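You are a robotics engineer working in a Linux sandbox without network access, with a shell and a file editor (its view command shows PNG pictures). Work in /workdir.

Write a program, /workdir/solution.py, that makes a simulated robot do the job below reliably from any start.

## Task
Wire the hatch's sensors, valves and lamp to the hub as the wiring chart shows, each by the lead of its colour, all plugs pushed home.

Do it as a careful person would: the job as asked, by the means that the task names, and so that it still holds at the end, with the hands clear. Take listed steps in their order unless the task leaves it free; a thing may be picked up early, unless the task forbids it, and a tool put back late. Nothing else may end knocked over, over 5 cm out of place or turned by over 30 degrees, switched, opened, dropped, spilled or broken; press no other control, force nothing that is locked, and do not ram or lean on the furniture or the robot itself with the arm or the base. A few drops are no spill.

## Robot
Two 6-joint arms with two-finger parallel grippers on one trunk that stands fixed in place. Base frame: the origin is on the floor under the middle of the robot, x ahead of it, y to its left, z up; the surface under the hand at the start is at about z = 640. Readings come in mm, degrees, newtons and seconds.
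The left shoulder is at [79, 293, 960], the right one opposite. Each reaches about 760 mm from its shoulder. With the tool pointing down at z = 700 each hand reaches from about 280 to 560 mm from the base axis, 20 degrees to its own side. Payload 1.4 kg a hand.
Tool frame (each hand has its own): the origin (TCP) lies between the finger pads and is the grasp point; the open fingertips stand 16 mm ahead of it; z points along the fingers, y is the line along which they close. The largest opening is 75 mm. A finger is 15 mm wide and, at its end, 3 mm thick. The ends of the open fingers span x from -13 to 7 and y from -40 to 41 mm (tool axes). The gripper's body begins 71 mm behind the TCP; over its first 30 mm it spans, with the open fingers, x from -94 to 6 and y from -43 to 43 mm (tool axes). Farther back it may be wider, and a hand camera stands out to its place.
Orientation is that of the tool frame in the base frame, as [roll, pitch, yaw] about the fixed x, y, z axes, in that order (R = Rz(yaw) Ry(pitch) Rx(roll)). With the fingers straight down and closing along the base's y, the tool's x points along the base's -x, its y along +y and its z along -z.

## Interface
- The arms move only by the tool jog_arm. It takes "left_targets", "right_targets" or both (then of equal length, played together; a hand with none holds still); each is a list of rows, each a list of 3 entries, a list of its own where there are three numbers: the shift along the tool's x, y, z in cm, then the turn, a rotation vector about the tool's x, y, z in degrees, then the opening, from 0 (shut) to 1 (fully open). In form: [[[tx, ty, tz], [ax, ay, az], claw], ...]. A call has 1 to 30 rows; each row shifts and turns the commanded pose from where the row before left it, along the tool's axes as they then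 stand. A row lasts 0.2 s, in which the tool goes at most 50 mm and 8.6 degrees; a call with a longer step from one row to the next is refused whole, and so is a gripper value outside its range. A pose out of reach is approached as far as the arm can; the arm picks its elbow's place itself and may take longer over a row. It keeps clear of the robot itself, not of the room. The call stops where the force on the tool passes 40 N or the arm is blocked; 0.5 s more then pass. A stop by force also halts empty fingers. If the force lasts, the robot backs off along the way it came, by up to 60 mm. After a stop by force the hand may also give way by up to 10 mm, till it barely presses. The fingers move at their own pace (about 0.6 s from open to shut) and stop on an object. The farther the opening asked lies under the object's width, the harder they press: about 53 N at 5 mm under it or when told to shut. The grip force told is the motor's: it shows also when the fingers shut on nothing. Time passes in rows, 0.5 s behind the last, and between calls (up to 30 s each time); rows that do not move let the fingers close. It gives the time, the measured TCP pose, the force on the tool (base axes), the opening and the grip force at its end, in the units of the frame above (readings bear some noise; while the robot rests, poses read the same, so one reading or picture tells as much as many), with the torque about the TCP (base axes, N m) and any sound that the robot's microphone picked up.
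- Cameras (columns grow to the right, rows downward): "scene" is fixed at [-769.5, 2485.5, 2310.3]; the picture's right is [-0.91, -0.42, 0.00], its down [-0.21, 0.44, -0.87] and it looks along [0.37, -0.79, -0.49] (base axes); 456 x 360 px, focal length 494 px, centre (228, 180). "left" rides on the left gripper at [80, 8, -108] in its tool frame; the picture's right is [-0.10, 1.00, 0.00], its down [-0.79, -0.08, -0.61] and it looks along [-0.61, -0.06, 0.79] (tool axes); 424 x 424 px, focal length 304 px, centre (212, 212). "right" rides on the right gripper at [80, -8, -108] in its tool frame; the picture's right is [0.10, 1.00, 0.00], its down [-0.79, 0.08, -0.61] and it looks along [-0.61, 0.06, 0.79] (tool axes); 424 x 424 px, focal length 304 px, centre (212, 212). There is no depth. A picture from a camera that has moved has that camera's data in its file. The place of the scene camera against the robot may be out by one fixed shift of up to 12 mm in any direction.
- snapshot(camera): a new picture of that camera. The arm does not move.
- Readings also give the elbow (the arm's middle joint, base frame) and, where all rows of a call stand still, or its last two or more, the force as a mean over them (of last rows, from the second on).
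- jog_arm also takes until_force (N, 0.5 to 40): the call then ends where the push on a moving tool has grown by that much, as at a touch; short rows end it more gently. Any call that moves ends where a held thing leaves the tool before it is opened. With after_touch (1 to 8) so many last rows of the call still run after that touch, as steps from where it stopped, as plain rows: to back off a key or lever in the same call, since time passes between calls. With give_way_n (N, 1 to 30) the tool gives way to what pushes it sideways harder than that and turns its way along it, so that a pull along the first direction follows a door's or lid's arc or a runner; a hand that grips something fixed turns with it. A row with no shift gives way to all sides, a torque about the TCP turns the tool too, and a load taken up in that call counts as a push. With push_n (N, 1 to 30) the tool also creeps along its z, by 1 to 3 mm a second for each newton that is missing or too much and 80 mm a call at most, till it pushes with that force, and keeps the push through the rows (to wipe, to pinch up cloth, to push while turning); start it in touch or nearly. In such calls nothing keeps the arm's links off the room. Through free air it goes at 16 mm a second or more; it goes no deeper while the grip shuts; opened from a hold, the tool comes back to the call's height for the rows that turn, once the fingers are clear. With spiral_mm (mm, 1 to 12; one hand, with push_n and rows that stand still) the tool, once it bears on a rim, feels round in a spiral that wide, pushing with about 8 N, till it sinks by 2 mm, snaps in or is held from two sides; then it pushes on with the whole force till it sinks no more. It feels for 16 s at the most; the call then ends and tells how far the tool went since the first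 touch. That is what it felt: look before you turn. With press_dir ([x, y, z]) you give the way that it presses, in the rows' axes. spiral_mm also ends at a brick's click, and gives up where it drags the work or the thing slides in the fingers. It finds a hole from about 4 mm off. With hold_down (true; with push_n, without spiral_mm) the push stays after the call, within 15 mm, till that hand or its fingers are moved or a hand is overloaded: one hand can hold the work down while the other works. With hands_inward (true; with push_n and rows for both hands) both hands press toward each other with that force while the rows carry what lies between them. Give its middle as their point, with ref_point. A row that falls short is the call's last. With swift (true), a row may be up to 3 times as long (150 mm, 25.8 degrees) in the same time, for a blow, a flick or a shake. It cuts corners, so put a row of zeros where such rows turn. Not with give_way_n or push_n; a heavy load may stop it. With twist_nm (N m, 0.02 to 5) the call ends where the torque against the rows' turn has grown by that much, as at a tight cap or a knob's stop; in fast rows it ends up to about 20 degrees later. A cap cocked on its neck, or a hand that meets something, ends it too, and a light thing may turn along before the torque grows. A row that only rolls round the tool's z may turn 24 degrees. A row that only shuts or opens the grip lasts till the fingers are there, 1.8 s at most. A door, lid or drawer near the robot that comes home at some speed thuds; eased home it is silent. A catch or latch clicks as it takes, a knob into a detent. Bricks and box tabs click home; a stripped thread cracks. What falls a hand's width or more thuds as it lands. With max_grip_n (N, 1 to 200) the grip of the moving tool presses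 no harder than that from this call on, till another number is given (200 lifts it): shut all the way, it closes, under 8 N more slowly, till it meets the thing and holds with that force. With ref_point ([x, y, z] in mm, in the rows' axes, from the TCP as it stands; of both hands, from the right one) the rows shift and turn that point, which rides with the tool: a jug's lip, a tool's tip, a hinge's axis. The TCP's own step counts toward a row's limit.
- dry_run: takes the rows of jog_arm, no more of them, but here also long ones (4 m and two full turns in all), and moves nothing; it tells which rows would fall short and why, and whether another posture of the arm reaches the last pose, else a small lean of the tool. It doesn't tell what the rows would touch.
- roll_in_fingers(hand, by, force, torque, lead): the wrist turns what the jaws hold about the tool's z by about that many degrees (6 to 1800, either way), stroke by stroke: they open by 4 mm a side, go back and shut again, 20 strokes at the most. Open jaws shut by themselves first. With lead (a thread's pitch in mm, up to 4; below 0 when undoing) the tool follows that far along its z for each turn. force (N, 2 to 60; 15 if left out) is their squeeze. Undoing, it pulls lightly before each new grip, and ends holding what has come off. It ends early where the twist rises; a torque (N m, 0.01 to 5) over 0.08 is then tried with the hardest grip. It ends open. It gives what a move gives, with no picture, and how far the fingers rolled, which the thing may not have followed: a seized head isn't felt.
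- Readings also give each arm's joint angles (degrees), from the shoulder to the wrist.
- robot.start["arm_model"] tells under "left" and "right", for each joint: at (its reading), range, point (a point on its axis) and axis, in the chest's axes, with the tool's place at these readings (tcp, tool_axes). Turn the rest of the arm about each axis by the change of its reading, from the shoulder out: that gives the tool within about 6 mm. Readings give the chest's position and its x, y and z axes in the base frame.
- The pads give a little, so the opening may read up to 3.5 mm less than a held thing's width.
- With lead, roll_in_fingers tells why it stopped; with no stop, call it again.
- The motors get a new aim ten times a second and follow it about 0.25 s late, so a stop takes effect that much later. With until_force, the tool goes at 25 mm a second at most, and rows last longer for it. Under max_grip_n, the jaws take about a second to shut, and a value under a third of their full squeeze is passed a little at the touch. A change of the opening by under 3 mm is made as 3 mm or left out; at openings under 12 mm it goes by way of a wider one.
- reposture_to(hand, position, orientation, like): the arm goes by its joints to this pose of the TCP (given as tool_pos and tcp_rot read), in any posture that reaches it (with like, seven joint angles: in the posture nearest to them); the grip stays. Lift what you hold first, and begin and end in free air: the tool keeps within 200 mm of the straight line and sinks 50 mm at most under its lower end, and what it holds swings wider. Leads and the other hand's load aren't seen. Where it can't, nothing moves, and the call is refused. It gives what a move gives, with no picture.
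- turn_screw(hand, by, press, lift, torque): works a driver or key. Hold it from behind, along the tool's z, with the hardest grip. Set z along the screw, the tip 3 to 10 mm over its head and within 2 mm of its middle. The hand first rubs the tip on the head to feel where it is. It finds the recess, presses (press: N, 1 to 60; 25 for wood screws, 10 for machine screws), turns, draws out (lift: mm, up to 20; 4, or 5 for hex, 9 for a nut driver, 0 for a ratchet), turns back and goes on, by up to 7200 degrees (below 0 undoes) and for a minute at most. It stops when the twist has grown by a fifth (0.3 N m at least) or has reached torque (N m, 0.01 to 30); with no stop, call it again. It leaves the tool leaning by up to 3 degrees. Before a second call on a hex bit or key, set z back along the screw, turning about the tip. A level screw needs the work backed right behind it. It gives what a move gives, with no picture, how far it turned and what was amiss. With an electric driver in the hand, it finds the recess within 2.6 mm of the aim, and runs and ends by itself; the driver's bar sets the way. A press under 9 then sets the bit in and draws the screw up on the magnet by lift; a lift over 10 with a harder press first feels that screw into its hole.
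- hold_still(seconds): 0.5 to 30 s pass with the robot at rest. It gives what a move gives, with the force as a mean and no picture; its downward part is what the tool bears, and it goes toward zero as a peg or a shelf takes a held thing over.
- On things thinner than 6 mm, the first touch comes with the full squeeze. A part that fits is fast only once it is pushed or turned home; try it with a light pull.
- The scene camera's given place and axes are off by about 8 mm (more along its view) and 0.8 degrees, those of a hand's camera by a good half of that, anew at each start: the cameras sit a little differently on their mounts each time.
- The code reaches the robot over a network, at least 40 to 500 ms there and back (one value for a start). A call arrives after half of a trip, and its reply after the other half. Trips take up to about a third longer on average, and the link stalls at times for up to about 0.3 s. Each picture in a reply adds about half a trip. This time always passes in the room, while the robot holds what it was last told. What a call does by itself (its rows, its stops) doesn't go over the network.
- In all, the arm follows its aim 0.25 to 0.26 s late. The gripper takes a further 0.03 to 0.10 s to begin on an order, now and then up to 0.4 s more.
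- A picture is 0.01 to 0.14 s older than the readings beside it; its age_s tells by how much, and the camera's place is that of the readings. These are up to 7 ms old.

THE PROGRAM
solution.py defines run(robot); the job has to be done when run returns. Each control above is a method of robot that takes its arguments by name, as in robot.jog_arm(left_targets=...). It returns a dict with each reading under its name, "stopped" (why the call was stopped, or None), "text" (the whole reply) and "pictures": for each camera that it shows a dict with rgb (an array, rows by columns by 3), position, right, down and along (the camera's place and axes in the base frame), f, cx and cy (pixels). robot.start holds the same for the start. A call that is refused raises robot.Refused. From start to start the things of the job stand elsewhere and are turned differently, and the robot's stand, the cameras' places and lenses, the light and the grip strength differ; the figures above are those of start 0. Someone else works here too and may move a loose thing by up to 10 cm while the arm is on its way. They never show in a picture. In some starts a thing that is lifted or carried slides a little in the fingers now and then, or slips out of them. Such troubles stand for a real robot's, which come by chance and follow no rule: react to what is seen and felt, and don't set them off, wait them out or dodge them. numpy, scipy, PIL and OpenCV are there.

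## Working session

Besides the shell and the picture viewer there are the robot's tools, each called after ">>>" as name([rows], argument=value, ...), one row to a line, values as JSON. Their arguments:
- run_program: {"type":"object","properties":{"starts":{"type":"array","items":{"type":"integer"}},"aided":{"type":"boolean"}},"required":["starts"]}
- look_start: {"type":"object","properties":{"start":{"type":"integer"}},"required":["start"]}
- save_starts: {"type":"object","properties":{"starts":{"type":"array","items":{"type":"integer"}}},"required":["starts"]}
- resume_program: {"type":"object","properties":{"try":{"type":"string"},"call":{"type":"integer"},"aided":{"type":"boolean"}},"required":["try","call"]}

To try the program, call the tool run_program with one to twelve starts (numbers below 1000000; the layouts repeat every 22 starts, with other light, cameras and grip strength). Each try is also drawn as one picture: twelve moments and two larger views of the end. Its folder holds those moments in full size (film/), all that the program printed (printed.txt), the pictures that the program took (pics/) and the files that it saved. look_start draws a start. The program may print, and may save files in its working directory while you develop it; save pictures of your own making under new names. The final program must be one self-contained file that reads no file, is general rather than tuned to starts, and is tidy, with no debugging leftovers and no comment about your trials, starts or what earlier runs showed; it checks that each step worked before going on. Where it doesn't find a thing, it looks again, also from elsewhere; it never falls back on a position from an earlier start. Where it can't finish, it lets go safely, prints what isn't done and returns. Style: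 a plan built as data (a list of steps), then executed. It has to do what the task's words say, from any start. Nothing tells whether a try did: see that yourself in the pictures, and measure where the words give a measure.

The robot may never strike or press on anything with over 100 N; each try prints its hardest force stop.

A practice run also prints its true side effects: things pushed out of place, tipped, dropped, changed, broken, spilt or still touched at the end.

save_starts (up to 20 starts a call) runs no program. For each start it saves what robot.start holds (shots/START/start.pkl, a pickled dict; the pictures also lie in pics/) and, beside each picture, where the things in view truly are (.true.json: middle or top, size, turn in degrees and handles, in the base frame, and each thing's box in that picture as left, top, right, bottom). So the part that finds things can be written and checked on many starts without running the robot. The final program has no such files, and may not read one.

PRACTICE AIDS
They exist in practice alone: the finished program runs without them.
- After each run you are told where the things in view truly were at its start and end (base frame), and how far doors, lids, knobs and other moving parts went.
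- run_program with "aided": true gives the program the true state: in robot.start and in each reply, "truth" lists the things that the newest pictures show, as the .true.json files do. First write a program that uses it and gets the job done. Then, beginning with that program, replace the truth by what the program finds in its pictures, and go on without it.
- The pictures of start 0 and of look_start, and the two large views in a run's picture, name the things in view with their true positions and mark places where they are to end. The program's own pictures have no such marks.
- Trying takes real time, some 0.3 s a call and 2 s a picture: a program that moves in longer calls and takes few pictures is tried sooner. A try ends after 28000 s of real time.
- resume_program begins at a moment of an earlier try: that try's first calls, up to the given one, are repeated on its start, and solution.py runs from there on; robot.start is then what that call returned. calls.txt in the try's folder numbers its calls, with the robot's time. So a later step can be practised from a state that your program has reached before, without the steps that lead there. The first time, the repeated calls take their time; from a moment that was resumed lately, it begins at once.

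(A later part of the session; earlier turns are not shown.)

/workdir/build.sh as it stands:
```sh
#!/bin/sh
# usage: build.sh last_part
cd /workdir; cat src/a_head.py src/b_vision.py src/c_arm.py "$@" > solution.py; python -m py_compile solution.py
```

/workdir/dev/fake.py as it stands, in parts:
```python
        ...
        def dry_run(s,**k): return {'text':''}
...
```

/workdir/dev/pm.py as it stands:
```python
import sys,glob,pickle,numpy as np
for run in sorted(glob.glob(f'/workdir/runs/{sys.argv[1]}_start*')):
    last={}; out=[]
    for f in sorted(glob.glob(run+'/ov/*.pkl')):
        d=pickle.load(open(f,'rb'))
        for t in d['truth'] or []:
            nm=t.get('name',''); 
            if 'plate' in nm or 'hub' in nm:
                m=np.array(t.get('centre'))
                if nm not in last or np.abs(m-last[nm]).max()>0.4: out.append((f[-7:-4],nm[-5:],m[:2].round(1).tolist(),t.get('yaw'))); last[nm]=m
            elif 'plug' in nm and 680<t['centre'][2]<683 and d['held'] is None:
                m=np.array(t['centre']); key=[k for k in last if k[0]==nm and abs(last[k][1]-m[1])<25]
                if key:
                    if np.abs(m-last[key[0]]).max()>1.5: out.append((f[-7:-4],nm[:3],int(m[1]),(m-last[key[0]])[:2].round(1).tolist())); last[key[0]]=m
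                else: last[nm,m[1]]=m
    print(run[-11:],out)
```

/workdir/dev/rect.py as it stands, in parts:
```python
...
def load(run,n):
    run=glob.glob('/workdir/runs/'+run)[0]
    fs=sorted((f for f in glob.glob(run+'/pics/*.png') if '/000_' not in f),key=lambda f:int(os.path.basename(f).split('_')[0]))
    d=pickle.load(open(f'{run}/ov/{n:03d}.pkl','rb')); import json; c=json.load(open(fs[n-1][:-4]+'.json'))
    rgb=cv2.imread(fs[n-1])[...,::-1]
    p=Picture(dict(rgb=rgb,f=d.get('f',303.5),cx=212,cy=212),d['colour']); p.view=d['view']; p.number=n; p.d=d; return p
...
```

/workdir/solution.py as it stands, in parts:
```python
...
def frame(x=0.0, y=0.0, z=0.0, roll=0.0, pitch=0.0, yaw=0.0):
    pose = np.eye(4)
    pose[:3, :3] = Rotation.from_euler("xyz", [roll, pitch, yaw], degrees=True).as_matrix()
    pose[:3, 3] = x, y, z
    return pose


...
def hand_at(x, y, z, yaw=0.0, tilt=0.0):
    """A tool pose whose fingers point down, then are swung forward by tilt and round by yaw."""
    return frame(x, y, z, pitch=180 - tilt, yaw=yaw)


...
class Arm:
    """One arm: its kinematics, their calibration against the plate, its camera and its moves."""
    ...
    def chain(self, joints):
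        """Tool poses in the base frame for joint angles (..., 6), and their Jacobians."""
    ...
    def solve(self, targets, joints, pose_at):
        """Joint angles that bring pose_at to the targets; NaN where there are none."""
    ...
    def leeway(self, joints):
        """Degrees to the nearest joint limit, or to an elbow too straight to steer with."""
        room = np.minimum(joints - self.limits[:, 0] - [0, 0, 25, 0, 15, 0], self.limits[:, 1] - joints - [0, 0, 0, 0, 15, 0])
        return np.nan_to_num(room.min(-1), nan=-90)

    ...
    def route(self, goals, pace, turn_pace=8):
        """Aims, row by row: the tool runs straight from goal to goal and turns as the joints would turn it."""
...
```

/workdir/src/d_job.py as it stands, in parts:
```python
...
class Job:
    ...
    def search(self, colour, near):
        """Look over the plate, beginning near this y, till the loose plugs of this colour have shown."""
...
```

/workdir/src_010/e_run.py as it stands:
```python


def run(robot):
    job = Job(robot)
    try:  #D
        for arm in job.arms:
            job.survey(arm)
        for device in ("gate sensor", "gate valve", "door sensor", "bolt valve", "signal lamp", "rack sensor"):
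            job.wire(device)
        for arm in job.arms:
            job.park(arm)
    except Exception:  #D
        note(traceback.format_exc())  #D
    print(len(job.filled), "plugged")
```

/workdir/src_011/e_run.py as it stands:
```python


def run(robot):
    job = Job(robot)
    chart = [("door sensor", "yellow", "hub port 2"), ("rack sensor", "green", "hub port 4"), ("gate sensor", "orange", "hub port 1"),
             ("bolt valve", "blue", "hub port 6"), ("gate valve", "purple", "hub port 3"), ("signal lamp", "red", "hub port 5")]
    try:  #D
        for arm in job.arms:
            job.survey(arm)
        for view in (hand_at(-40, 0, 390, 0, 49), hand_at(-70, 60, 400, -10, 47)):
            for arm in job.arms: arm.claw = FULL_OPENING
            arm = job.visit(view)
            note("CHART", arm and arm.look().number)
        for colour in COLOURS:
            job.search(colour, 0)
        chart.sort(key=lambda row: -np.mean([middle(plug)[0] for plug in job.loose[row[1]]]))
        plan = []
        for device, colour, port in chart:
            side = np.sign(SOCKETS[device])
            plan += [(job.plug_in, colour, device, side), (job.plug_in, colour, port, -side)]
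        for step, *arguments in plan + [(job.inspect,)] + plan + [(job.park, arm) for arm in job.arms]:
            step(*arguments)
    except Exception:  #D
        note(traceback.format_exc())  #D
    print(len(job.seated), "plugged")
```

```bash
cd /workdir && cat src/e_run.py; cat dev/ev.sh; cat dev/lg.sh; cat dev/fake.py; python3 dev/pm.py 012
```

```text
# ---------------------------------------------------------------- the plan

def carry_out(job, plan):
    """Do each step, given as an action and its arguments, again and again till it goes through without trouble."""
    for action, *arguments in plan:
        for job.attempt in range(MOST_ATTEMPTS):
            try:
                job.recover()
                action(*arguments)
                break
            except (Trouble, ValueError, cv2.error) as trouble:
                if not isinstance(trouble, Trouble): note(traceback.format_exc())  #D
                if "not got to" not in str(trouble): note("TROUBLE", trouble)  #D
                if job.attempt == MOST_ATTEMPTS - 1:
                    print(f"Step given up: {trouble}.")


def wiring_plan(job):
    """The leads nearest to the sockets go first, each with its device's end before its hub's end."""
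    def distance(row):
        return min([FACE_X - middle(plug)[0] for plug in job.loose[row[1]]], default=np.inf)

    plan = []
    for device, colour, port in sorted(job.chart, key=distance):
        side = np.sign(SOCKETS[device])
        plan += [(job.plug_in, colour, device, side), (job.plug_in, colour, port, -side)]
    return plan


def run(robot):
    job = Job(robot)
    carry_out(job, [*[(job.survey, arm) for arm in job.arms],
                    (job.read_chart,),
                    *[(job.search, colour, 0) for colour in COLOURS]])
    wiring = wiring_plan(job)
    carry_out(job, [*wiring,
                    (job.inspect,),
                    *wiring,
                    *[(job.park, arm) for arm in job.arms]])
    missing = [socket for socket in SOCKETS if socket not in job.seated]
    print(f"Not plugged in: {', '.join(missing)}." if missing else "All leads are plugged in as the chart shows.")
#!/bin/bash
# compact event list
for r in "$@"; do echo "== $r"; grep -E "CHOSE|RELAY|TROUBLE|ENTRY|PUSH|SEATED|SLID|Error|dry|seek|CHART|CHECK|NOTE" /workdir/runs/$r/log.txt | python3 -c "
import sys,re
out=''
for l in sys.stdin:
    l=l.strip(); t,r=l.split(' ',1) if ' ' in l else ('',l)
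    v=[re.findall(r'-?[\d.]+',x) for x in re.findall(r'\[(.*?)\]',r)]
    if r.startswith(('CHOSE','RELAY')):
        r=re.sub(r'\[(\S+) (\S+) (\S+) \S+ \S+ (\S+)\]',lambda m:'(%.0f,%.0f,%.0f|%.0f)'%tuple(map(float,m.groups())),r); out=re.sub(r'\n[^\n]* t-?\d+( (True|False) \S+)?\Z','',out) if '-a' not in sys.argv else out; out+='\n'+t+' '+r.replace('CHOSE ','').replace('hub port ','P').replace(' cost ',' c').replace(' turn ',' t')
    elif r.startswith('ENTRY'): out+=' E(%s,%s,%s)'%tuple(v[0][:3])
    elif r.startswith('PUSH'): out+=' %.0f/%.0f'%(-float(v[0][0]),float(v[0][2]))+('*' if 'snap' in r else '')
    elif r.startswith('SEATED'): out+=' S%s'%v[0][0]+('' if float(r.split()[-1])>.7 else '?'+r.split()[-1])
    elif r.startswith('seek plate True') and int(t)<100: pass
    elif r.startswith('dry'): out+=' dry'
    else: out+=' <'+r[:150]+'>'
out=re.sub(r'( dry)+',' dry',out); out=re.sub(r'( <[^>]*>(?: <[^>]*>)?)\1+',r'\1+',out).replace('NOTE ','')
print(out[1:] if out[:1]=='\n' else out)"; done
#!/bin/bash
# lg.sh run t0 t1 : compact log
awk -v a=$2 -v b=$3 '$1>=a && $1<=b' /workdir/runs/$1/log.txt | sed -E 's/^ *//; s/ +/ /g; s/ t [0-9.]+ at/ at/; s/(left|right) step \[[^]]*\] share//; s/-0\.0/0/g; s/ 0\.0/ 0/g' | python3 -c "
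import sys,re
o=''
for l in sys.stdin:
    t,r=l.strip().split(' ',1)
    if r.startswith('jog'):
        r=re.sub(r' q \[.*?\]',lambda m:' q['+' '.join('%.0f'%float(x) for x in m.group(0)[4:-1].split())+']',r); o+='\n'+t+' '+r[4:].replace('right','R').replace('left','L')
    else: o+=('\n      ' if r.startswith('pic') else ' | ')+r
print(o)"
import pickle,sys,os
os.makedirs('/tmp/fk',exist_ok=True); os.chdir('/tmp/fk')
exec(open('/workdir/solution.py').read())
chart = [("door sensor", "yellow", "hub port 2"), ("rack sensor", "green", "hub port 4"), ("gate sensor", "orange", "hub port 1"), ("bolt valve", "blue", "hub port 6"), ("gate valve", "purple", "hub port 3"), ("signal lamp", "red", "hub port 5")]
for s in sys.argv[1:]:
    class R:
        start=pickle.load(open(f'/workdir/shots/{s}/start.pkl','rb'))
        class Refused(Exception): pass
        def snapshot(s,camera): return {'pictures':s.start['pictures']}
        def jog_arm(s,**k): return s.start
        def dry_run(s,**k): return {'text':''}
    j=Job(R())
    for a in j.arms: assert a.seek_plate(); j.look(a)
    o=[]
    for d,c,p in chart:
        for sock,side in((d,np.sign(SOCKETS[d])),(p,-np.sign(SOCKETS[d]))):
            P=[q for q in j.loose[c] if q[1,3]*side>0]
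            if not P: o.append(f'{c}?'); continue
            if j.choose_direct(P[0],sock) is None:
                t=time.time()
                try: g,pl=j.choose_relay(c,P[0],sock); o.append('%s>%s %s %s t%d %s>%s %.1fs'%(c,sock[-6:],g.arm.side[0],'L' if g.hold is LEANING else 'U' if g.hold is UPRIGHT else 'F',g.turn,eul(P[0])[[0,1,5]].round().astype(int),eul(pl)[[0,1,5]].round().astype(int),time.time()-t))
                except Trouble as e: o.append(str(e).upper())
    print(s,*o,sep=' | ')
cv2.imwrite('/workdir/dev/v.png',cv2.resize((sum(l[...,None]*np.array(COLOURS[c])*PLATE_COLOUR for c,l in j.cables.layers.items())).transpose(1,0,2)[::-1,::-1,::-1].clip(0,255).astype(np.uint8),None,fx=2,fy=2))
012_start16 [('006', 'plate', [369.0, -62.0], -94.0)]
012_start17 [('011', 'plate', [349.0, 86.0], -91.0), ('071', 'plate', [350.0, 86.0], -91.0)]
012_start18 [('005', 'plate', [458.0, -30.0], -88.0)]
012_start19 [('004', 'plate', [412.0, 177.0], -89.0)]
012_start22 [('005', 'plate', [421.0, -36.0], -90.0)]
012_start27 [('009', 'plate', [451.0, -185.0], -92.0)]
012_start29 [('005', 'plate', [432.0, 49.0], -86.0)]
012_start31 [('013', 'plate', [433.0, 118.0], -86.0), ('069', 'plate', [434.0, 118.0], -86.0)]
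012_start32 [('005', 'plate', [447.0, -19.0], -89.0)]
012_start34 [('005', 'plate', [453.0, -105.0], -91.0)]
012_start35 [('002', 'plate', [357.0, 20.0], -91.0)]
012_start36 [('011', 'plate', [371.0, -141.0], -94.0)]
```

```bash
cd /workdir && dev/ev.sh 012_start17 | cut -c1-260 | head -120
```

```text
== 012_start17
 <CHART 13 136542215364>
65 orange gate sensor left (36,235,6|90) t0 E(-6.6,0.0,0.5) 14/1* S0.5
148 orange P1 left (37,-282,6|-80) t0 E(-6.3,0.0,0.6) 18/5 17/2* S0.5
228 purple gate valve left (-1,-236,6|-90) t0 E(-6.5,-0.4,-0.1) 17/0 19/1* S1.0
317 purple P3 left (0,223,6|81) t0 E(-8.8,0.8,-1.5) E(-6.2,0.3,0.7) 16/5* S0.0
434 yellow door sensor left (-33,235,6|80) t0 E(-5.6,-0.2,0.2) 15/1 16/-1* S0.5
541 yellow P2 left (-48,-159,6|-87) t0 E(-5.9,0.0,0.3) 14/1 18/5* S0.5
635 blue bolt valve left (-72,-236,6|-90) t0 <SLID [2.2 1.1 -4.6]> E(-8.3,1.5,-2.6) E(-8.1,-0.2,0.2) 15/1 20/3* S1.5
792 blue P6 left (-75,272,6|86) t0 E(-6.5,0.1,0.2) 16/1 19/5* S0.5 dry
883 RELAY red signal lamp left (-109,-305,6|-90) t0 True (-53,-303,6|-50) <TROUBLE the left arm stopped: out of reach> <TROUBLE the left arm stopped: out of reach>+ <TROUBLE the left arm stopped: out of reach> dry
966 red P5 right (-108,204,6|89) t0 <clutter [1.7]> E(-8.4,-0.2,1.3) E(-12.3,0.4,0.0) E(-6.6,0.0,0.5) 17/3 18/3* S-0.5 dry <TROUBLE no hand can get at the green plug> dry <TROUBLE no hand can get at the green plug> dry <TROUBLE no hand can get at the green plu
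2675 red signal lamp right (-50,-315,6|-57) t0 E(-5.9,-0.1,-0.1) 16/0 17/1* S-0.5 dry <TROUBLE no hand can get at the green plug> dry <TROUBLE no hand can get at the green plug> dry <TROUBLE no hand can get at the green plug> dry <TROUBLE no hand can get at th
```

```bash
cd /workdir && dev/ev.sh 012_start36 | cut -c1-330 | head -60; grep -n "dry" runs/012_start36/log.txt | head -5; grep "dry" runs/012_start17/log.txt | sed -E 's/^ *[0-9]+ //' | sed -E 's/[0-9]+/N/g' | sort | uniq -c | sort -rn | head
```

```text
== 012_start36
 <CHART 13 ---542215364> <CHART 14 1-65422-5364> <CHART 15 1--54-215364> <CHART 16 136542215364>
104 orange gate sensor right (36,236,6|89) t0 <shift [3.1 0.3 2.6 0.2 1.0 -0.2]> E(-7.1,0.1,0.2) 8/-3 18/1* S0.5
217 orange P1 right (36,-283,6|-83) t0 E(-5.8,0.1,0.1) 14/1 16/1* S0.0
318 purple gate valve right (-1,-236,6|-90) t0 E(-6.0,0.4,-0.5) 16/3 18/1* S1.0
423 purple P3 right (0,306,6|90) t0 <plate moved [1.6 -0.7 0.1]> <seek plate True>
459 purple P3 right (4,227,6|82) t0 E(-6.4,-0.2,0.6) 18/4 18/1* S1.0
570 yellow door sensor left (-32,234,6|76) t-15 E(-5.4,-0.2,0.1) 15/-3 20/5* S1.0
699 yellow P2 right (-47,-160,6|-86) t5 E(-5.4,0.0,0.1) 12/-0 14/0* S0.5
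818 blue bolt valve right (-73,-236,6|-89) t0 E(-6.7,0.4,-0.1) 13/4 14/-2* S0.5
930 blue P6 right (-76,276,6|86) t0 E(-6.3,-0.1,0.8) 17/5 13/-1* S0.5
1038 red signal lamp right (-109,-306,6|-91) t0 E(-6.0,0.2,-0.0) 16/3 16/-3* S0.5
1174 red P5 right (-112,135,6|89) t0 <clutter [70.4]> <aside [18.0 0.0] 131.67>
1209 red P5 right (-117,141,6|97) t0 <clutter [54.8]> <aside [18.0 0.0] 98.74>
1252 red P5 right (-119,150,6|101) t0 <clutter [52.0]> <aside [18.0 0.0] 93.42>
1295 red P5 right (-119,152,6|105) t0 <clutter [64.0]> E(-7.0,-0.0,1.5) 16/1 20/3* S1.5
1412 green rack sensor right (-145,305,6|90) t0 E(-5.3,0.3,-0.3) 17/0 20/2 20/1* S0.0
1518 green P4 right (-149,-191,6|-98) t15 <TROUBLE the right arm stopped: out of reach> dry <TROUBLE the right arm stopped: out of reach> dry <TROUBLE the right arm stopped: out of reach> dry <TROUBLE the right arm stopped: out of reach> dry <TROUBLE the right arm stopped: out of reach> dry <TROUBLE the right arm stopped: out of
557:1540 dry right right hand would fall short: row 1 (row 1: the arm would meet the robot's body; short by 52.0 mm and 0.0 degrees; another posture of the arm reaches the last pose)
558:1542 dry right right hand would fall short: row 1 (row 1: the arm would meet the robot's body; short by 52.0 mm and 0.0 degrees; another posture of the arm reaches the last pose)
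559:1543 dry right right hand would fall short: row 1 (row 1: the arm would meet the robot's body; short by 52.0 mm and 0.0 degrees; another posture of the arm reaches the last pose)
560:1543 dry right right hand would fall short: row 1 (row 1: the arm would meet the robot's body; short by 52.0 mm and 0.0 degrees; another posture of the arm reaches the last pose)
561:1544 dry right right hand would fall short: row 1 (row 1: the arm would meet the robot's body; short by 52.0 mm and 0.0 degrees; another posture of the arm reaches the last pose)
   1880 dry left left hand would fall short: row N, N, N (row N: the arm would meet the robot's body; short by N.N mm and N.N degrees; another posture of the arm reaches the last pose)
    410 dry right right hand would fall short: row N, N, N (row N: the arm would meet the robot's body; short by N.N mm and N.N degrees; another posture of the arm reaches the last pose)
    329 dry left left hand would fall short: row N, N, N, N, N (row N: the arm would meet the robot's body; short by N.N mm and N.N degrees; another posture of the arm reaches the last pose)
    244 dry right right hand would fall short: row N, N, N, N, N (row N: the arm would meet the robot's body; short by N.N mm and N.N degrees; another posture of the arm reaches the last pose)
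    241 dry left left hand would fall short: row N, N, N, N (row N: the arm would meet the robot's body; short by N.N mm and N.N degrees; another posture of the arm reaches the last pose)
    143 dry left left hand would fall short: row N, N, N, N, N, N, N (row N: the arm would meet the robot's body; short by N.N mm and N.N degrees; another posture of the arm reaches the last pose)
    108 dry left left hand would fall short: row N, N, N, N, N, N (row N: the arm would meet the robot's body; short by N.N mm and N.N degrees; another posture of the arm reaches the last pose)
     43 dry left left hand would fall short: row N, N, N, N, N, N, N, N (row N: the arm would meet the robot's body; short by N.N mm and N.N degrees; another posture of the arm reaches the last pose)
     40 dry right right hand would fall short: row N, N, N, N (row N: the arm would meet the robot's body; short by N.N mm and N.N degrees; another posture of the arm reaches the last pose)
      8 dry right right hand would fall short: row N, N, N, N, N, N (row N: the arm would meet the robot's body; short by N.N mm and N.N degrees; another posture of the arm reaches the last pose)
```

View /workdir/runs/012_start17/film.png

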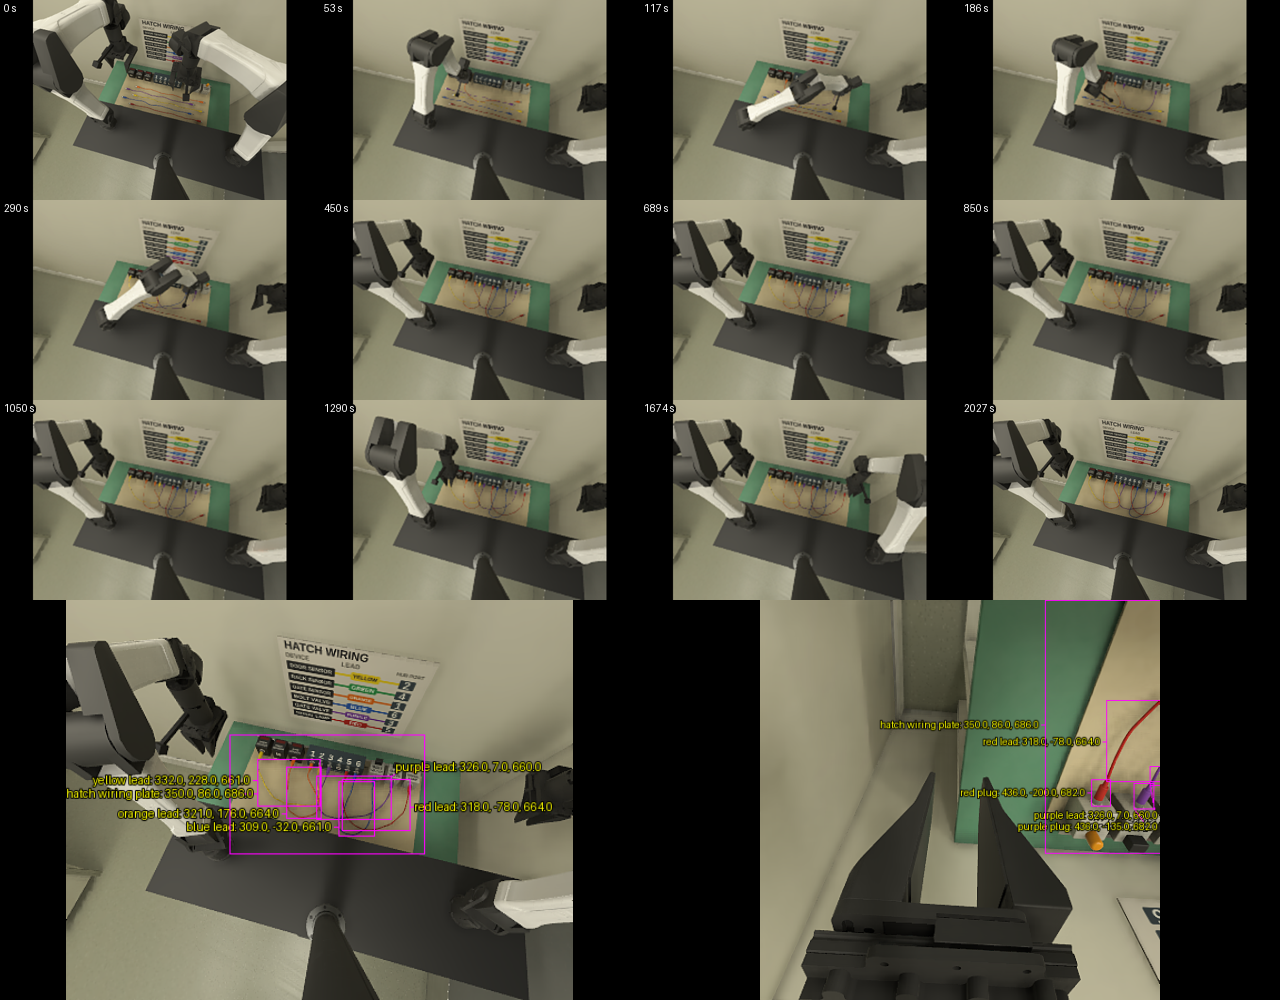

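```bash
cd /workdir && dev/lg.sh 012_start36 1505 1545 | cut -c1-260 | head -40; echo; dev/lg.sh 012_start17 875 966 | cut -c1-260 | head -50; grep -n "out of reach\|short" runs/012_start36/calls.txt | head -3; head -3 runs/012_start36/calls.txt
```

```text
1506 381 R 5 at [76.7 221.3 40.0 -0.6 -30.7 0] q[48 72 58 29 116 48] lag [-4.2 -3.8 6.2 -9.3 7.8 1.0] F [-4.1 -2.9 -0.2] w 11.30 57.30
1508 382 R 2 at [79.1 220.0 40.8 -0.8 -31.3 -0.4] q[48 72 58 29 117 48] lag [-3.3 -3.3 5.8 -8.0 0.9 -1.0] F [-1.5 -1.4 0.3] w 26.40 0.20
1510 383 R 6 at [79.2 221.9 93.4 -0.5 -31.5 -0.4] q[48 65 59 35 117 48] lag [-1.2 -3.1 -0.1 6.6 0.1 0.5] F [1.1 1.1 -2.2] w 26.40 00
      pic 128  0.93 n 92 | SEATED rack sensor [0.0] 0.96 | CHOSE green hub port 4 right [-144.9 -236.0 6.2 0 0 -90.0] turn 0
1516 386 R 18 at [-146.4 -196.1 67.1 0.1 -29.6 -90.3] q[8 21 162 4 121 104] lag [-14.8 5.6 0.3 -13.5 6.2 -18.7] F [0.2 -0.5 0.8] w 26.40 00
      pic 129  0.91 n 22 | CHOSE green hub port 4 right [-149.0 -191.2 6.2 0 0 -98.5] turn 15
1521 389 R 8 at [-144.0 -156.9 66.7 -0.2 -30.6 -83.1] q[23 24 158 10 120 113] lag [-2.7 -1.1 5.1 -8.0 -5.3 -1.4] F [0.2 -0.4 0.6] w 26.40 00
      pic 130  0.72 n 29
1524 391 R 4 at [-144.3 -158.7 31.3 0.5 -30.2 -84.1] q[23 37 158 -3 120 113] lag [3.0 3.7 0.1 -0.9 -9.0 3.0] F [0 0.3 1.2] w 26.40 0.10
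      pic 131  0.80 n 20 | plug [-149.6 -191.3 5.9 0 0.1 -98.8] 1.00 hand [1.0 2.1 15.1 0.5 -0.1 14.8]
1527 393 R 4 at [-148.6 -156.5 17.3 -0.4 -30.1 -83.4] q[24 42 157 -6 120 114] lag [-1.5 7.7 -2.5 -6.1 -7.0 0.3] F [0.3 -0.3 1.8] w 26.40 00
      pic 132  0.65 n 20 | plug [-152.6 -191.6 5.7 0 0.2 -98.3] 0.97 hand [-0.6 -0.9 1.3 -0.3 -0.1 14.7]
1533 395 R 2 at [-149.2 -155.9 16.9 -0.1 -30.0 -83.6] q[24 42 157 -6 120 114] lag [-0.9 7.2 -1.5 -4.8 -6.6 0] F [0.8 -0.6 2.9] w 10.70 56.80
1538 396 R 18 at [-149.4 -156.0 63.5 0.3 -29.9 -83.9] q[24 24 159 8 120 114] lag [26.5 175.6 -339.7 -201.5 -141.7 -892.3] F [0.8 -0.4 -3.6] w 10.70 57.40 {'R hand out of reach, approached as far as the arm can': "row 3 (row 3: the arm would meet the robot's bo


876 271 L 6 at [79.2 -83.7 93.5 0.2 -30.5 0.5] q[42 45 99 10 108 43] lag [-0.3 -3.5 -2.7 6.8 0.6 -0.1] F [1.0 -1.1 -2.1] w 25.90 0.10
      pic 93  1.00 n 117 | SEATED hub port 6 [0.5] 0.95
880 273 L 13 at [-52.8 334.2 251.1 3.5 2.0 -2.1] q[-23 10 112 57 91 -21] lag [1.5 4.9 -4.2 12.4 -8.9 -18.5] F [-2.5 -1.6 0] w 25.90 00 | dry right right hand would fall short: row 4, 5, 6, 7 (row 4: the arm would meet the robot's body; short by 41.0 mm and 12.
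887 277 L 21 at [-109.5 -266.9 66.4 0.2 -29.4 -89.9] q[68 54 89 6 76 -15] lag [-1.4 4.0 -4.9 -3.4 -7.7 -6.1] F [-1.6 3.5 1.7] w 25.90 0.10
      pic 94  1.00 n 20
890 279 L 4 at [-107.4 -270.3 30.3 0.5 -30.0 -90.1] q[68 60 88 1 76 -15] lag [-2.3 4.9 -5.7 -3.5 -6.9 1.7] F [-1.1 3.5 2.0] w 25.90 0.10
      pic 95  1.00 n 15 | plug [-105.9 -305.8 6.9 0 -0.1 -89.2] 1.00 hand [1.0 -0.8 14.3 0.2 0 -0.7]
893 281 L 4 at [-106.6 -270.2 16.2 0.3 -30.2 -89.8] q[68 62 88 -1 76 -15] lag [-2.9 4.2 -6.9 -0.3 -6.7 6.2] F [-1.8 2.9 2.0] w 25.90 0.10
      pic 96  1.00 n 15 | plug [-106.0 -305.2 6.6 0 -0.2 -89.0] 0.97 hand [-0.1 -0.8 -0.1 0.2 0 -0.6]
896 283 L 2 at [-106.8 -272.3 17.2 0.2 -30.5 -89.6] q[68 62 87 -1 76 -15] lag [-2.8 3.1 -2.0 -0.9 -6.0 4.1] F [-1.6 3.8 2.4] w 10.80 51.00
910 284 L 14 at [-77.4 -273.5 29.0 0.2 -29.5 -50.6] q[68 62 82 4 95 20] lag [-0.8 0.7 -5.4 0.2 2.3 4.0] F [-1.0 3.5 1.8] w 10.80 50.80
915 285 L 4 at [-74.8 -276.0 19.0 -0.2 -30.1 -50.0] q[68 64 82 2 95 20] lag [0.1 3.0 -7.7 1.5 4.0 4.6] F [-1.2 3.8 1.9] w 10.80 51.10
918 286 L 2 at [-75.0 -276.7 19.3 0 -30.3 -50.0] q[68 64 82 2 96 20] lag [-1.0 3.1 -7.8 2.9 1.8 4.1] F [-0.4 1.3 1.6] w 25.90 00
919 287 L 6 at [-75.6 -277.4 70.4 -0.1 -30.5 -50.1] q[68 57 83 8 96 20] lag [-0.7 -4.7 -1.8 8.7 0.4 0.7] F [1.5 -3.2 -2.4] w 25.90 00
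      pic 97  0.83 n 48
922 289 L 18 at [-71.9 -235.2 120.0 1.7 -28.6 -48.3] q[66 45 92 14 97 20] lag [-890.2 -344.0 197.0 443.4 -67.8 -428.4] F [1.2 -4.1 -1.7] w 25.90 00 {'L hand out of reach, approached as far as the arm can': "row 4 (row 4: the arm would meet the robot's body; sh
924 290 L 16 at [-71.9 -235.2 120.0 1.7 -28.5 -48.3] q[66 45 92 14 97 20] lag [-890.0 -344.5 198.4 441.7 -67.4 -428.4] F [1.5 -3.6 -1.8] w 25.90 00 {'L hand out of reach, approached as far as the arm can': "row 2 (row 2: the arm would meet the robot's body; sh
925 291 L 16 at [-71.9 -235.1 120.1 1.7 -28.5 -48.3] q[66 45 92 14 97 20] lag [-890.0 -344.2 198.1 441.7 -67.3 -428.4] F [2.1 -3.0 -1.4] w 25.90 00 {'L hand out of reach, approached as far as the arm can': "row 2 (row 2: the arm would meet the robot's body; sh
926 292 L 16 at [-71.9 -235.1 120.1 1.7 -28.5 -48.3] q[66 45 92 14 97 20] lag [-890.0 -344.2 198.1 441.7 -67.3 -428.4] F [0.9 -3.5 -1.9] w 25.90 0.20 {'L hand out of reach, approached as far as the arm can': "row 2 (row 2: the arm would meet the robot's body; 
927 293 L 16 at [-71.9 -235.1 120.2 1.7 -28.5 -48.3] q[66 45 92 14 97 20] lag [-890.0 -344.1 198.2 441.5 -67.3 -428.4] F [1.7 -3.0 -2.2] w 25.90 00 {'L hand out of reach, approached as far as the arm can': "row 2 (row 2: the arm would meet the robot's body; sh
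929 294 L 16 at [-71.9 -235.0 120.2 1.7 -28.6 -48.3] q[66 45 92 14 97 20] lag [-890.1 -343.4 196.5 443.4 -67.7 -428.3] F [1.1 -2.4 -2.4] w 25.90 0.10 {'L hand out of reach, approached as far as the arm can': "row 2 (row 2: the arm would meet the robot's body; 
930 295 L 16 at [-71.9 -235.0 120.3 1.7 -28.6 -48.3] q[66 45 92 14 97 20] lag [-890.1 -343.3 196.5 443.3 -67.7 -428.3] F [1.4 -2.3 -1.2] w 25.90 0.10 {'L hand out of reach, approached as far as the arm can': "row 2 (row 2: the arm would meet the robot's body; 
931 296 L 16 at [-72.0 -235.0 120.4 1.7 -28.6 -48.3] q[66 45 92 14 97 20] lag [-890.2 -343.1 196.4 443.2 -67.8 -428.4] F [1.3 -2.9 -1.2] w 25.90 00 {'L hand out of reach, approached as far as the arm can': "row 2 (row 2: the arm would meet the robot's body; sh
932 297 L 16 at [-72.0 -235.0 120.4 1.7 -28.6 -48.3] q[66 45 92 14 97 20] lag [-890.2 -343.1 196.4 443.2 -67.8 -428.4] F [1.0 -2.4 -2.0] w 25.90 0.10 {'L hand out of reach, approached as far as the arm can': "row 2 (row 2: the arm would meet the robot's body; 
933 298 L 16 at [-72.0 -235.0 120.5 1.7 -28.6 -48.3] q[66 45 92 14 97 20] lag [-890.2 -343.0 196.5 443.0 -67.8 -428.4] F [1.6 -2.5 -1.6] w 25.90 00 {'L hand out of reach, approached as far as the arm can': "row 2 (row 2: the arm would meet the robot's body; sh
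934 299 L 16 at [-72.0 -235.0 120.5 1.7 -28.6 -48.3] q[66 45 92 14 97 20] lag [-890.2 -343.0 196.5 443.0 -67.8 -428.4] F [1.0 -2.6 -1.7] w 25.90 0.10 {'L hand out of reach, approached as far as the arm can': "row 2 (row 2: the arm would meet the robot's body; 
936 300 L 16 at [-72.2 -234.9 120.7 1.7 -28.6 -48.3] q[66 45 92 14 97 20] lag [-890.4 -342.4 196.0 442.9 -67.9 -428.5] F [1.8 -1.9 -1.9] w 25.90 00 {'L hand out of reach, approached as far as the arm can': "row 2 (row 2: the arm would meet the robot's body; sh
937 301 L 16 at [-72.1 -234.8 120.7 1.7 -28.6 -48.3] q[66 45 92 14 97 20] lag [-890.2 -342.3 195.8 443.0 -67.8 -428.4] F [0.7 -2.9 -1.1] w 25.90 00 {'L hand out of reach, approached as far as the arm can': "row 2 (row 2: the arm would meet the robot's body; sh
960 311 L 17 at [-115.8 210.3 71.4 0.1 0.4 -89.4] q[14 20 160 -1 87 -72] lag [-6.7 25.2 -13.4 -12.3 -4.1 -17.0] F [0.0 -0.1 1.1] w 25.90 00
      pic 98  1.00 n 6
965 313 L 13 at [-58.1 332.5 254.9 2.3 1.7 -4.7] q[-24 9 113 57 90 -24] lag [6.2 21.0 -14.4 5.6 2.2 14.2] F [-2.0 -1.5 -0.2] w 25.90 00 | CHOSE red hub port 5 right [-107.6 204.1 6.2 0 0 88.6] turn 0
1 0.3 s snapshot
2 2.0 s snapshot
3 3.5 s dry_run
```

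```bash
cd /workdir && python3 -c "
import cv2
a=cv2.imread('start0/pics/000_scene.png'); cv2.imwrite('dev/v.png',cv2.resize(a[60:300,100:380],None,fx=4,fy=4,interpolation=cv2.INTER_CUBIC))
import pickle
s=pickle.load(open('shots/0/start.pkl','rb'))
import numpy as np
print(s['arm_model']['left'])
"
```

```text
{'at': [19.66, 18.64, 0.0, 90.43, 70.48, 90.42, 19.24], 'range': [[-148.0, 173.0], [-88.0, 118.0], [0.0, 0.0], [2.0, 175.0], [-88.0, 88.0], [2.0, 178.0], [-118.0, 118.0]], 'point': [[60.0, 300.0, -40.9], [78.8, 293.2, 0.0], [78.8, 293.2, 0.0], [158.3, 264.9, 250.2], [394.8, 180.4, 226.8], [432.6, 166.9, 153.1], [395.7, 180.3, 117.5]], 'axis': [[0.0, 0.0, -1.0], [0.3364, 0.9417, 0.0], [0.0, 0.0, 0.0], [0.3364, 0.9417, 0.0], [0.3364, 0.9417, 0.0], [0.9417, -0.3364, 0.0078], [-0.0098, -0.0042, 0.9999]], 'slides': [False, False, False, False, False, False, False], 'tcp': [353.0, 181.2, -13.9], 'tool_axes': [[-0.9999, 0.0073, -0.0098], [0.0073, 1.0, 0.0043], [0.0098, 0.0042, -0.9999]]}
```

View /workdir/dev/v.png

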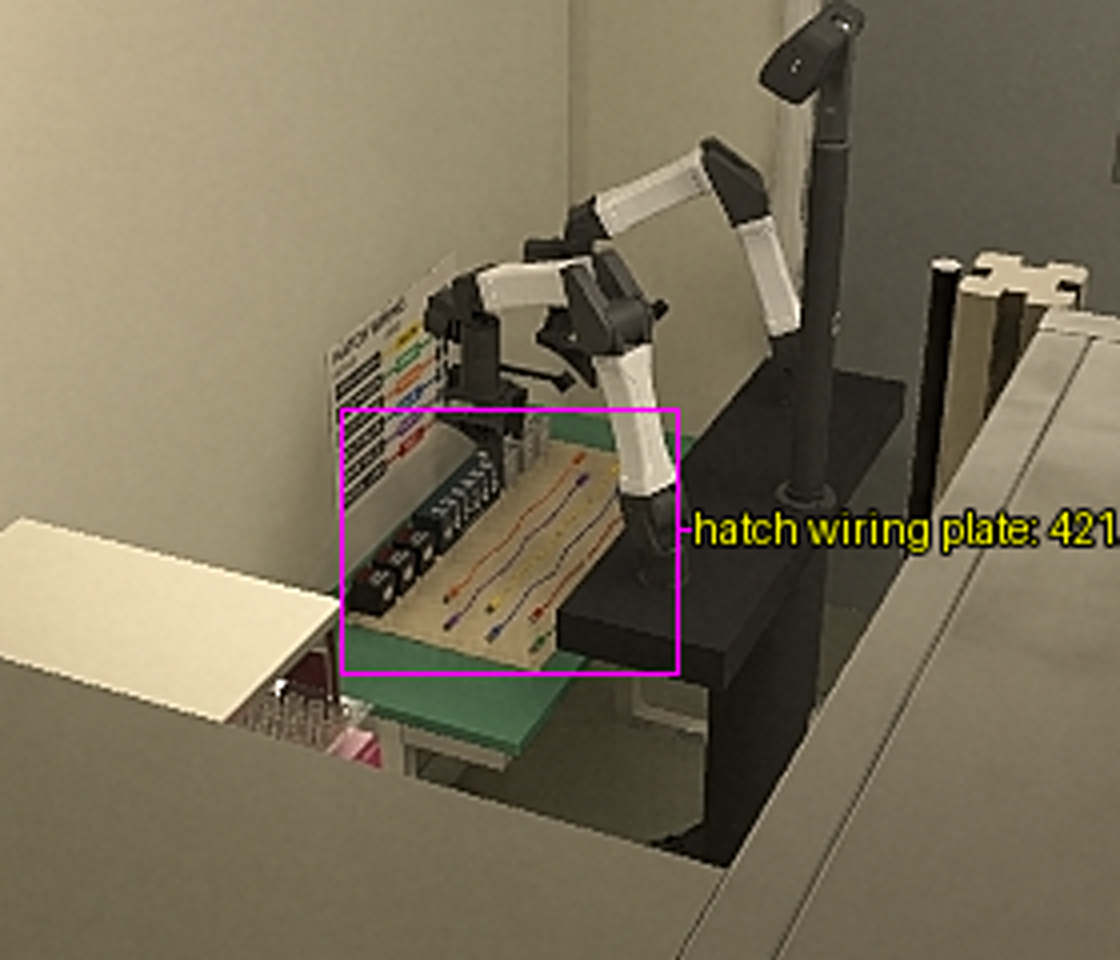

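```bash
cd /workdir && cp -r src src_012 && cp solution.py src_012/solution.py && cat > src/x_body.py <<'EOF'


def run(robot):
    import re
    arms = []
    arms += [Arm(robot, side, arms, {}) for side in ("left", "right")]
    seed = int(abs(robot.start["left_tool_pos"][2]) * 10)
    rng = np.random.default_rng(seed)
    out = []
    while len(out) < 700:
        arm = arms[len(out) % 2]
        z = rng.choice([664, 664, 690, 720, 763, 763, rng.uniform(660, 900)])
        y = arm.sign * rng.uniform(-300, 520)
        yaw, tilt, roll = rng.uniform(-150, 150), rng.choice([0, 30, 30, rng.uniform(-35, 40)]), rng.choice([0, 0, rng.uniform(-15, 15)])
        xs = 370 - 10 * np.arange(25)
        poses = np.array([frame(x, y, z, yaw=yaw) @ frame(roll=roll) @ hand_at(0, 0, 0, tilt=tilt) for x in xs])
        q = arm.solve(poses, arm.EASY_POSTURE, lambda j: arm.chain(j)[0])
        room = arm.leeway(q)
        if room[0] < 0: continue
        aims = arm.route([q[0]], 200, 40)
        if len(aims) > 7: continue
        n0 = len(aims) - 1
        rows = arm.rows(np.concatenate([aims, poses[1:]]))
        text = robot.dry_run(**{f"{arm.side}_targets": rows})["text"]
        out.append(dict(side=arm.side, poses=poses, q=q, room=room, n0=n0, text=text, par=(y, z, yaw, tilt, roll)))
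    pickle.dump(out, open("body.pkl", "wb"))
    print(out[0]["text"], out[1]["text"])
EOF
./build.sh src/x_body.py
```

```text
(no output)
```

>>> run_program(starts=[17,14], aided=true)

```text
start 17: the program ran to its end; ended at 50 s after 700 calls; force stops 0; side effects: none; picture: runs/013_start17/film.png
truly, at the start (base frame, mm): yellow lead middle [313.0, 51.0, 650.0]; yellow plug middle [315.0, 298.0, 654.0], turned 180.0 degrees; yellow plug middle [309.0, -195.0, 654.0], turned -178.0 degrees; green lead middle [205.0, 123.0, 650.0]; orange lead middle [385.0, 50.0, 650.0]; orange plug middle [387.0, 297.0, 654.0], turned 180.0 degrees; orange plug middle [381.0, -196.0, 654.0], turned -178.0 degrees; blue lead middle [278.0, 122.0, 650.0]; blue plug middle [280.0, 368.0, 654.0], turned -177.0 degrees; blue plug middle [274.0, -125.0, 654.0], turned -179.0 degrees; purple lead middle [349.0, 121.0, 650.0]; purple plug middle [352.0, 367.0, 654.0], turned 180.0 degrees; purple plug middle [346.0, -126.0, 654.0], turned -178.0 degrees; red lead middle [241.0, 52.0, 650.0]; red plug middle [243.0, 299.0, 654.0], turned -1.0 degrees; red plug middle [237.0, -195.0, 654.0], turned 180.0 degrees
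truly, at the end (base frame, mm): yellow lead middle [313.0, 51.0, 650.0]; yellow plug middle [315.0, 298.0, 654.0], turned 180.0 degrees; yellow plug middle [309.0, -195.0, 654.0], turned -178.0 degrees; green lead middle [205.0, 123.0, 650.0]; orange lead middle [385.0, 50.0, 650.0]; orange plug middle [387.0, 297.0, 654.0], turned 180.0 degrees; orange plug middle [381.0, -196.0, 654.0], turned -178.0 degrees; blue lead middle [278.0, 122.0, 650.0]; blue plug middle [280.0, 368.0, 654.0], turned -177.0 degrees; blue plug middle [274.0, -125.0, 654.0], turned -179.0 degrees; purple lead middle [349.0, 121.0, 650.0]; purple plug middle [352.0, 367.0, 654.0], turned 180.0 degrees; purple plug middle [346.0, -126.0, 654.0], turned -178.0 degrees; red lead middle [241.0, 52.0, 650.0]; red plug middle [243.0, 299.0, 654.0], turned -1.0 degrees; red plug middle [237.0, -195.0, 654.0], turned 180.0 degrees
left hand would fall short: row 2, 3, 4, 5, 6, 7, 8, 9, 10, 11, 12, 13, 14, 15, 16, 17, 18, 19, 20, 21, 22, 23, 24, 25, 26, 27 (row 2: the arm would meet the other arm; short by 86.0 mm and 12.0 degrees; no clear posture reaches the last pose from here) right hand would fall short: row 21, 22, 23, 24, 25, 26, 27 (row 21: the arm would meet the robot's body; short by 6.0 mm and 0.0 degrees; no clear posture reaches the last pose from here; it does with the tool turned by [-13.0, 22.0, -16.0] degrees about the base axes)

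start 14: the program ran to its end; ended at 104 s after 700 calls; force stops 0; side effects: none; picture: runs/013_start14/film.png
truly, at the start (base frame, mm): yellow lead middle [332.0, -173.0, 650.0]; yellow plug middle [350.0, 73.0, 654.0], turned 176.0 degrees; yellow plug middle [313.0, -419.0, 654.0], turned 178.0 degrees; green lead middle [229.0, -95.0, 650.0]; green plug middle [247.0, 151.0, 654.0], turned 177.0 degrees; orange lead middle [403.0, -178.0, 650.0]; orange plug middle [421.0, 68.0, 654.0], turned 176.0 degrees; orange plug middle [384.0, -424.0, 654.0], turned 178.0 degrees; blue lead middle [301.0, -100.0, 650.0]; blue plug middle [319.0, 146.0, 654.0], turned 179.0 degrees; blue plug middle [282.0, -346.0, 654.0], turned 178.0 degrees; purple lead middle [373.0, -106.0, 650.0]; purple plug middle [391.0, 140.0, 654.0], turned 176.0 degrees; purple plug middle [354.0, -352.0, 654.0], turned 178.0 degrees; red lead middle [260.0, -167.0, 650.0]; red plug middle [278.0, 79.0, 654.0], turned -5.0 degrees
truly, at the end (base frame, mm): yellow lead middle [332.0, -173.0, 650.0]; yellow plug middle [350.0, 73.0, 654.0], turned 176.0 degrees; yellow plug middle [313.0, -419.0, 654.0], turned 178.0 degrees; green lead middle [229.0, -95.0, 650.0]; green plug middle [247.0, 151.0, 654.0], turned 177.0 degrees; orange lead middle [403.0, -178.0, 650.0]; orange plug middle [421.0, 68.0, 654.0], turned 176.0 degrees; orange plug middle [384.0, -424.0, 654.0], turned 178.0 degrees; blue lead middle [301.0, -100.0, 650.0]; blue plug middle [319.0, 146.0, 654.0], turned 179.0 degrees; blue plug middle [282.0, -346.0, 654.0], turned 178.0 degrees; purple lead middle [373.0, -106.0, 650.0]; purple plug middle [391.0, 140.0, 654.0], turned 176.0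 degrees; purple plug middle [354.0, -352.0, 654.0], turned 178.0 degrees; red lead middle [260.0, -167.0, 650.0]; red plug middle [278.0, 79.0, 654.0], turned -5.0 degrees
left hand would fall short: row 16, 17, 18, 19, 20, 21, 22, 23, 24, 25, 26 (row 16: the arm would meet the robot's body; short by 9.0 mm and 0.0 degrees; no clear posture reaches the last pose from here) right hand would fall short: row 2, 3, 4, 5, 6, 7, 8, 9, 10, 11, 12, 13, 14, 15, 16, 17, 18, 19, 20, 21, 22, 23, 24, 25, 26 (row 2: the arm would meet the other arm; short by 164.0 mm and 21.0 degrees; no clear posture reaches the last pose from here)
```

```bash
cd /workdir && cat > dev/body.py <<'EOF'
import pickle,re,collections,numpy as np
from scipy.optimize import least_squares
D=pickle.load(open('runs/013_start17/body.pkl','rb'))+pickle.load(open('runs/013_start14/body.pkl','rb'))
C=collections.Counter(); S=[]; F=[]
for d in D:
    m=re.search(r'\(row (\d+): ([^;]*); short by ([\d.]+) mm',d['text'])
    if not m: C['free']+=1; F.append(d); continue
    k=int(m[1])-d['n0']
    C[m[2],k>0]+=1
    if k>0 and 'body' in m[2]:
        P=d['poses'][k].copy(); P[0,3]+=float(m[3])
        S.append(dict(P=P,q=d['q'][k],side=d['side'],par=d['par'],room=d['room'][k],short=float(m[3])))
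print(C)
pickle.dump(S,open('dev/bodyS.pkl','wb'))
print(collections.Counter(s['short'] for s in S))
for z in (664,763):
  for tilt in (0,30):
    print('z',z,'tilt',tilt)
    L=sorted([(round(s['par'][2]),round(s['P'][0,3]),round(s['par'][0]),s['side'][0]) for s in S if s['par'][1]==z and s['par'][3]==tilt and s['par'][4]==0])
    print(' '.join('%d:%d(%d%s)'%l for l in L))
EOF
python3 dev/body.py
```

```text
Counter({("the arm would meet the robot's body", True): 1037, ('the arm would meet the other arm', False): 215, ('joint 6 at its end (1 is at the shoulder)', True): 73, 'free': 54, ('the arm would meet the other arm', True): 20, ('joint 3 at its end (1 is at the shoulder)', True): 1})
Counter({5.0: 143, 4.0: 117, 9.0: 112, 12.0: 109, 6.0: 106, 11.0: 104, 8.0: 101, 10.0: 85, 7.0: 74, 13.0: 69, 3.0: 12, 14.0: 5})
z 664 tilt 0
-138:225(30l) -137:225(-399r) -131:222(216l) -121:216(261l) -95:176(-467r) -64:224(-24r) -54:235(-411r) -53:223(155l) -47:230(88l) -44:161(466l) -34:251(-414r) -31:254(-141r) -27:255(-121r) -18:258(-379r) -11:257(44l) -10:256(195l) -8:258(-340r) -4:258(-195r) 16:258(234l) 19:259(403l) 24:257(233l) 32:254(125l) 47:241(339l) 66:203(-290r) 66:220(319l) 67:204(44r) 68:218(472l) 71:214(215l) 72:194(-147r) 72:211(128l) 75:207(419l) 84:193(417l) 92:195(252l) 96:197(-175r) 122:215(352l) 141:226(-71r)
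z 664 tilt 30
-137:199(-135l) -128:195(182l) -124:183(-431r) -116:138(-511r) -97:189(-335r) -89:211(137l) -85:220(-11l) -78:226(28l) -76:208(-276r) -76:220(-473r) -74:220(-496r) -68:215(-375r) -67:214(-250r) -66:229(-429r) -58:215(402l) -57:239(-159l) -57:240(-39l) -53:242(-150l) -52:207(423l) -51:250(175l) -50:246(42l) -47:230(-286r) -46:231(-153r) -44:250(-366r) -43:250(85l) -37:255(-426r) -25:242(-132r) -24:241(-181r) -22:242(-110r) -21:267(-360r) -20:264(190l) -17:261(-424r) -16:260(325l) -14:246(-475r) -14:261(-260r) -12:244(-475r) -11:258(-415r) -10:244(-114l) -9:268(-367r) -3:255(-155r) -3:268(-258r) -2:255(77l) -1:268(-233r) 5:264(375l) 5:269(324l) 6:263(-354r) 9:254(-396r) 10:244(188r) 12:244(-123l) 13:257(-107r) 16:255(-15r) 19:257(-81r) 20:242(121l) 21:253(75r) 21:269(-227r) 23:256(-25r) 26:254(46r) 26:261(405l) 30:250(133r) 30:253(470l) 31:239(-85l) 31:239(255l) 34:254(445l) 37:235(-51l) 37:244(288l) 40:256(-144r) 42:233(-342r) 44:249(-31r) 46:239(325l) 47:243(219r) 49:250(-209r) 52:226(314l) 55:241(454l) 59:222(260l) 60:239(-174r) 66:215(-353r) 71:228(146r) 72:229(-1r) 73:210(-283r) 81:215(-171r) 83:220(5r) 85:198(276l) 87:196(309l) 96:206(-86r) 96:206(-82r) 97:206(-87r) 101:205(108r) 106:197(-68r) 108:187(414l) 108:197(162r) 116:191(402l) 124:194(-40r) 132:197(-42r) 134:197(70r) 140:198(-68r)
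z 763 tilt 0
-143:276(-409r) -124:267(-336r) -120:252(-408r) -119:264(-350r) -115:255(-386r) -115:261(-280r) -114:259(283l) -109:254(196l) -99:242(-33l) -95:237(12l) -90:229(-373r) -87:229(-240r) -87:229(240l) -77:226(-203r) -76:227(441l) -52:219(98l) -51:215(102r) -31:183(-414r) -26:194(488l) -21:194(-46l) -18:194(-242r) -16:186(-70r) -12:183(-29l) -8:203(-336r) -6:177(-158r) -5:178(437l) 2:193(374l) 8:180(-399r) 10:182(187l) 10:198(-217r) 20:191(-355r) 21:191(210l) 30:152(460l) 35:206(-469r) 38:206(100l) 42:211(-117r) 42:212(-440r) 45:212(-236r) 47:215(-427r) 56:219(383l) 62:223(-392r) 64:223(-160r) 65:224(-194r) 66:225(-452r) 72:226(11r) 81:229(-218r) 85:229(-281r) 94:235(284l) 103:246(-378r) 109:254(-277r) 113:257(-139r) 119:264(-238r) 123:267(-161r) 125:267(390l) 146:276(97r)
z 763 tilt 30
-119:245(222l) -118:245(-25l) -114:244(-405r) -108:221(-461r) -108:242(115l) -107:234(-421r) -101:236(174l) -98:234(-395r) -91:229(126l) -79:234(113l) -76:235(-41l) -72:235(89l) -63:238(-104l) -62:236(-85l) -62:254(-371r) -55:268(-229r) -51:258(129l) -50:261(296l) -49:235(367l) -46:281(-303r) -41:277(196l) -40:289(-310r) -38:292(-275r) -31:292(177l) -31:292(346l) -30:294(217l) -29:304(-101r) -28:305(-18r) -24:301(170l) -23:296(381l) -23:302(304l) -21:310(-238r) -15:312(-223r) -15:313(147r) -14:310(272l) -13:188(-493r) -9:313(-437r) -9:314(-402r) -9:314(-300r) -2:314(-378r) -1:313(360l) 0:315(-39l) 5:314(165r) 7:314(-96l) 10:313(-116r) 12:312(366l) 16:309(-166r) 22:307(372l) 22:310(5l) 23:178(496l) 23:304(-173r) 24:301(19r) 28:304(306l) 32:290(146r) 32:299(184l) 35:297(160l) 36:295(179l) 37:285(-33r) 38:282(-52r) 39:291(-52l) 40:279(77r) 43:235(-423r) 45:282(49l) 47:268(84r) 47:280(487l) 51:236(-432r) 54:267(451l) 57:246(-292r) 58:245(-229r) 61:236(-355r) 62:236(-38r) 65:246(514l)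 66:243(358l) 66:244(479l) 67:237(-125r) 67:243(387l) 68:237(-379r) 73:236(-140r) 80:212(468l) 80:232(-145r) 80:233(-90r) 81:233(403l) 82:232(210r) 87:194(492l) 88:230(436l) 89:229(-101r) 92:230(125r) 94:231(-167r) 96:234(-61r) 99:235(-166r) 99:235(-50r) 101:236(-179r) 102:238(-57r) 105:214(484l) 108:240(365l) 108:242(-261r) 109:242(-203r) 113:243(-147r) 117:231(439l) 122:245(86r) 124:245(87r) 125:246(19r) 131:246(20r) 134:246(-88r)
```

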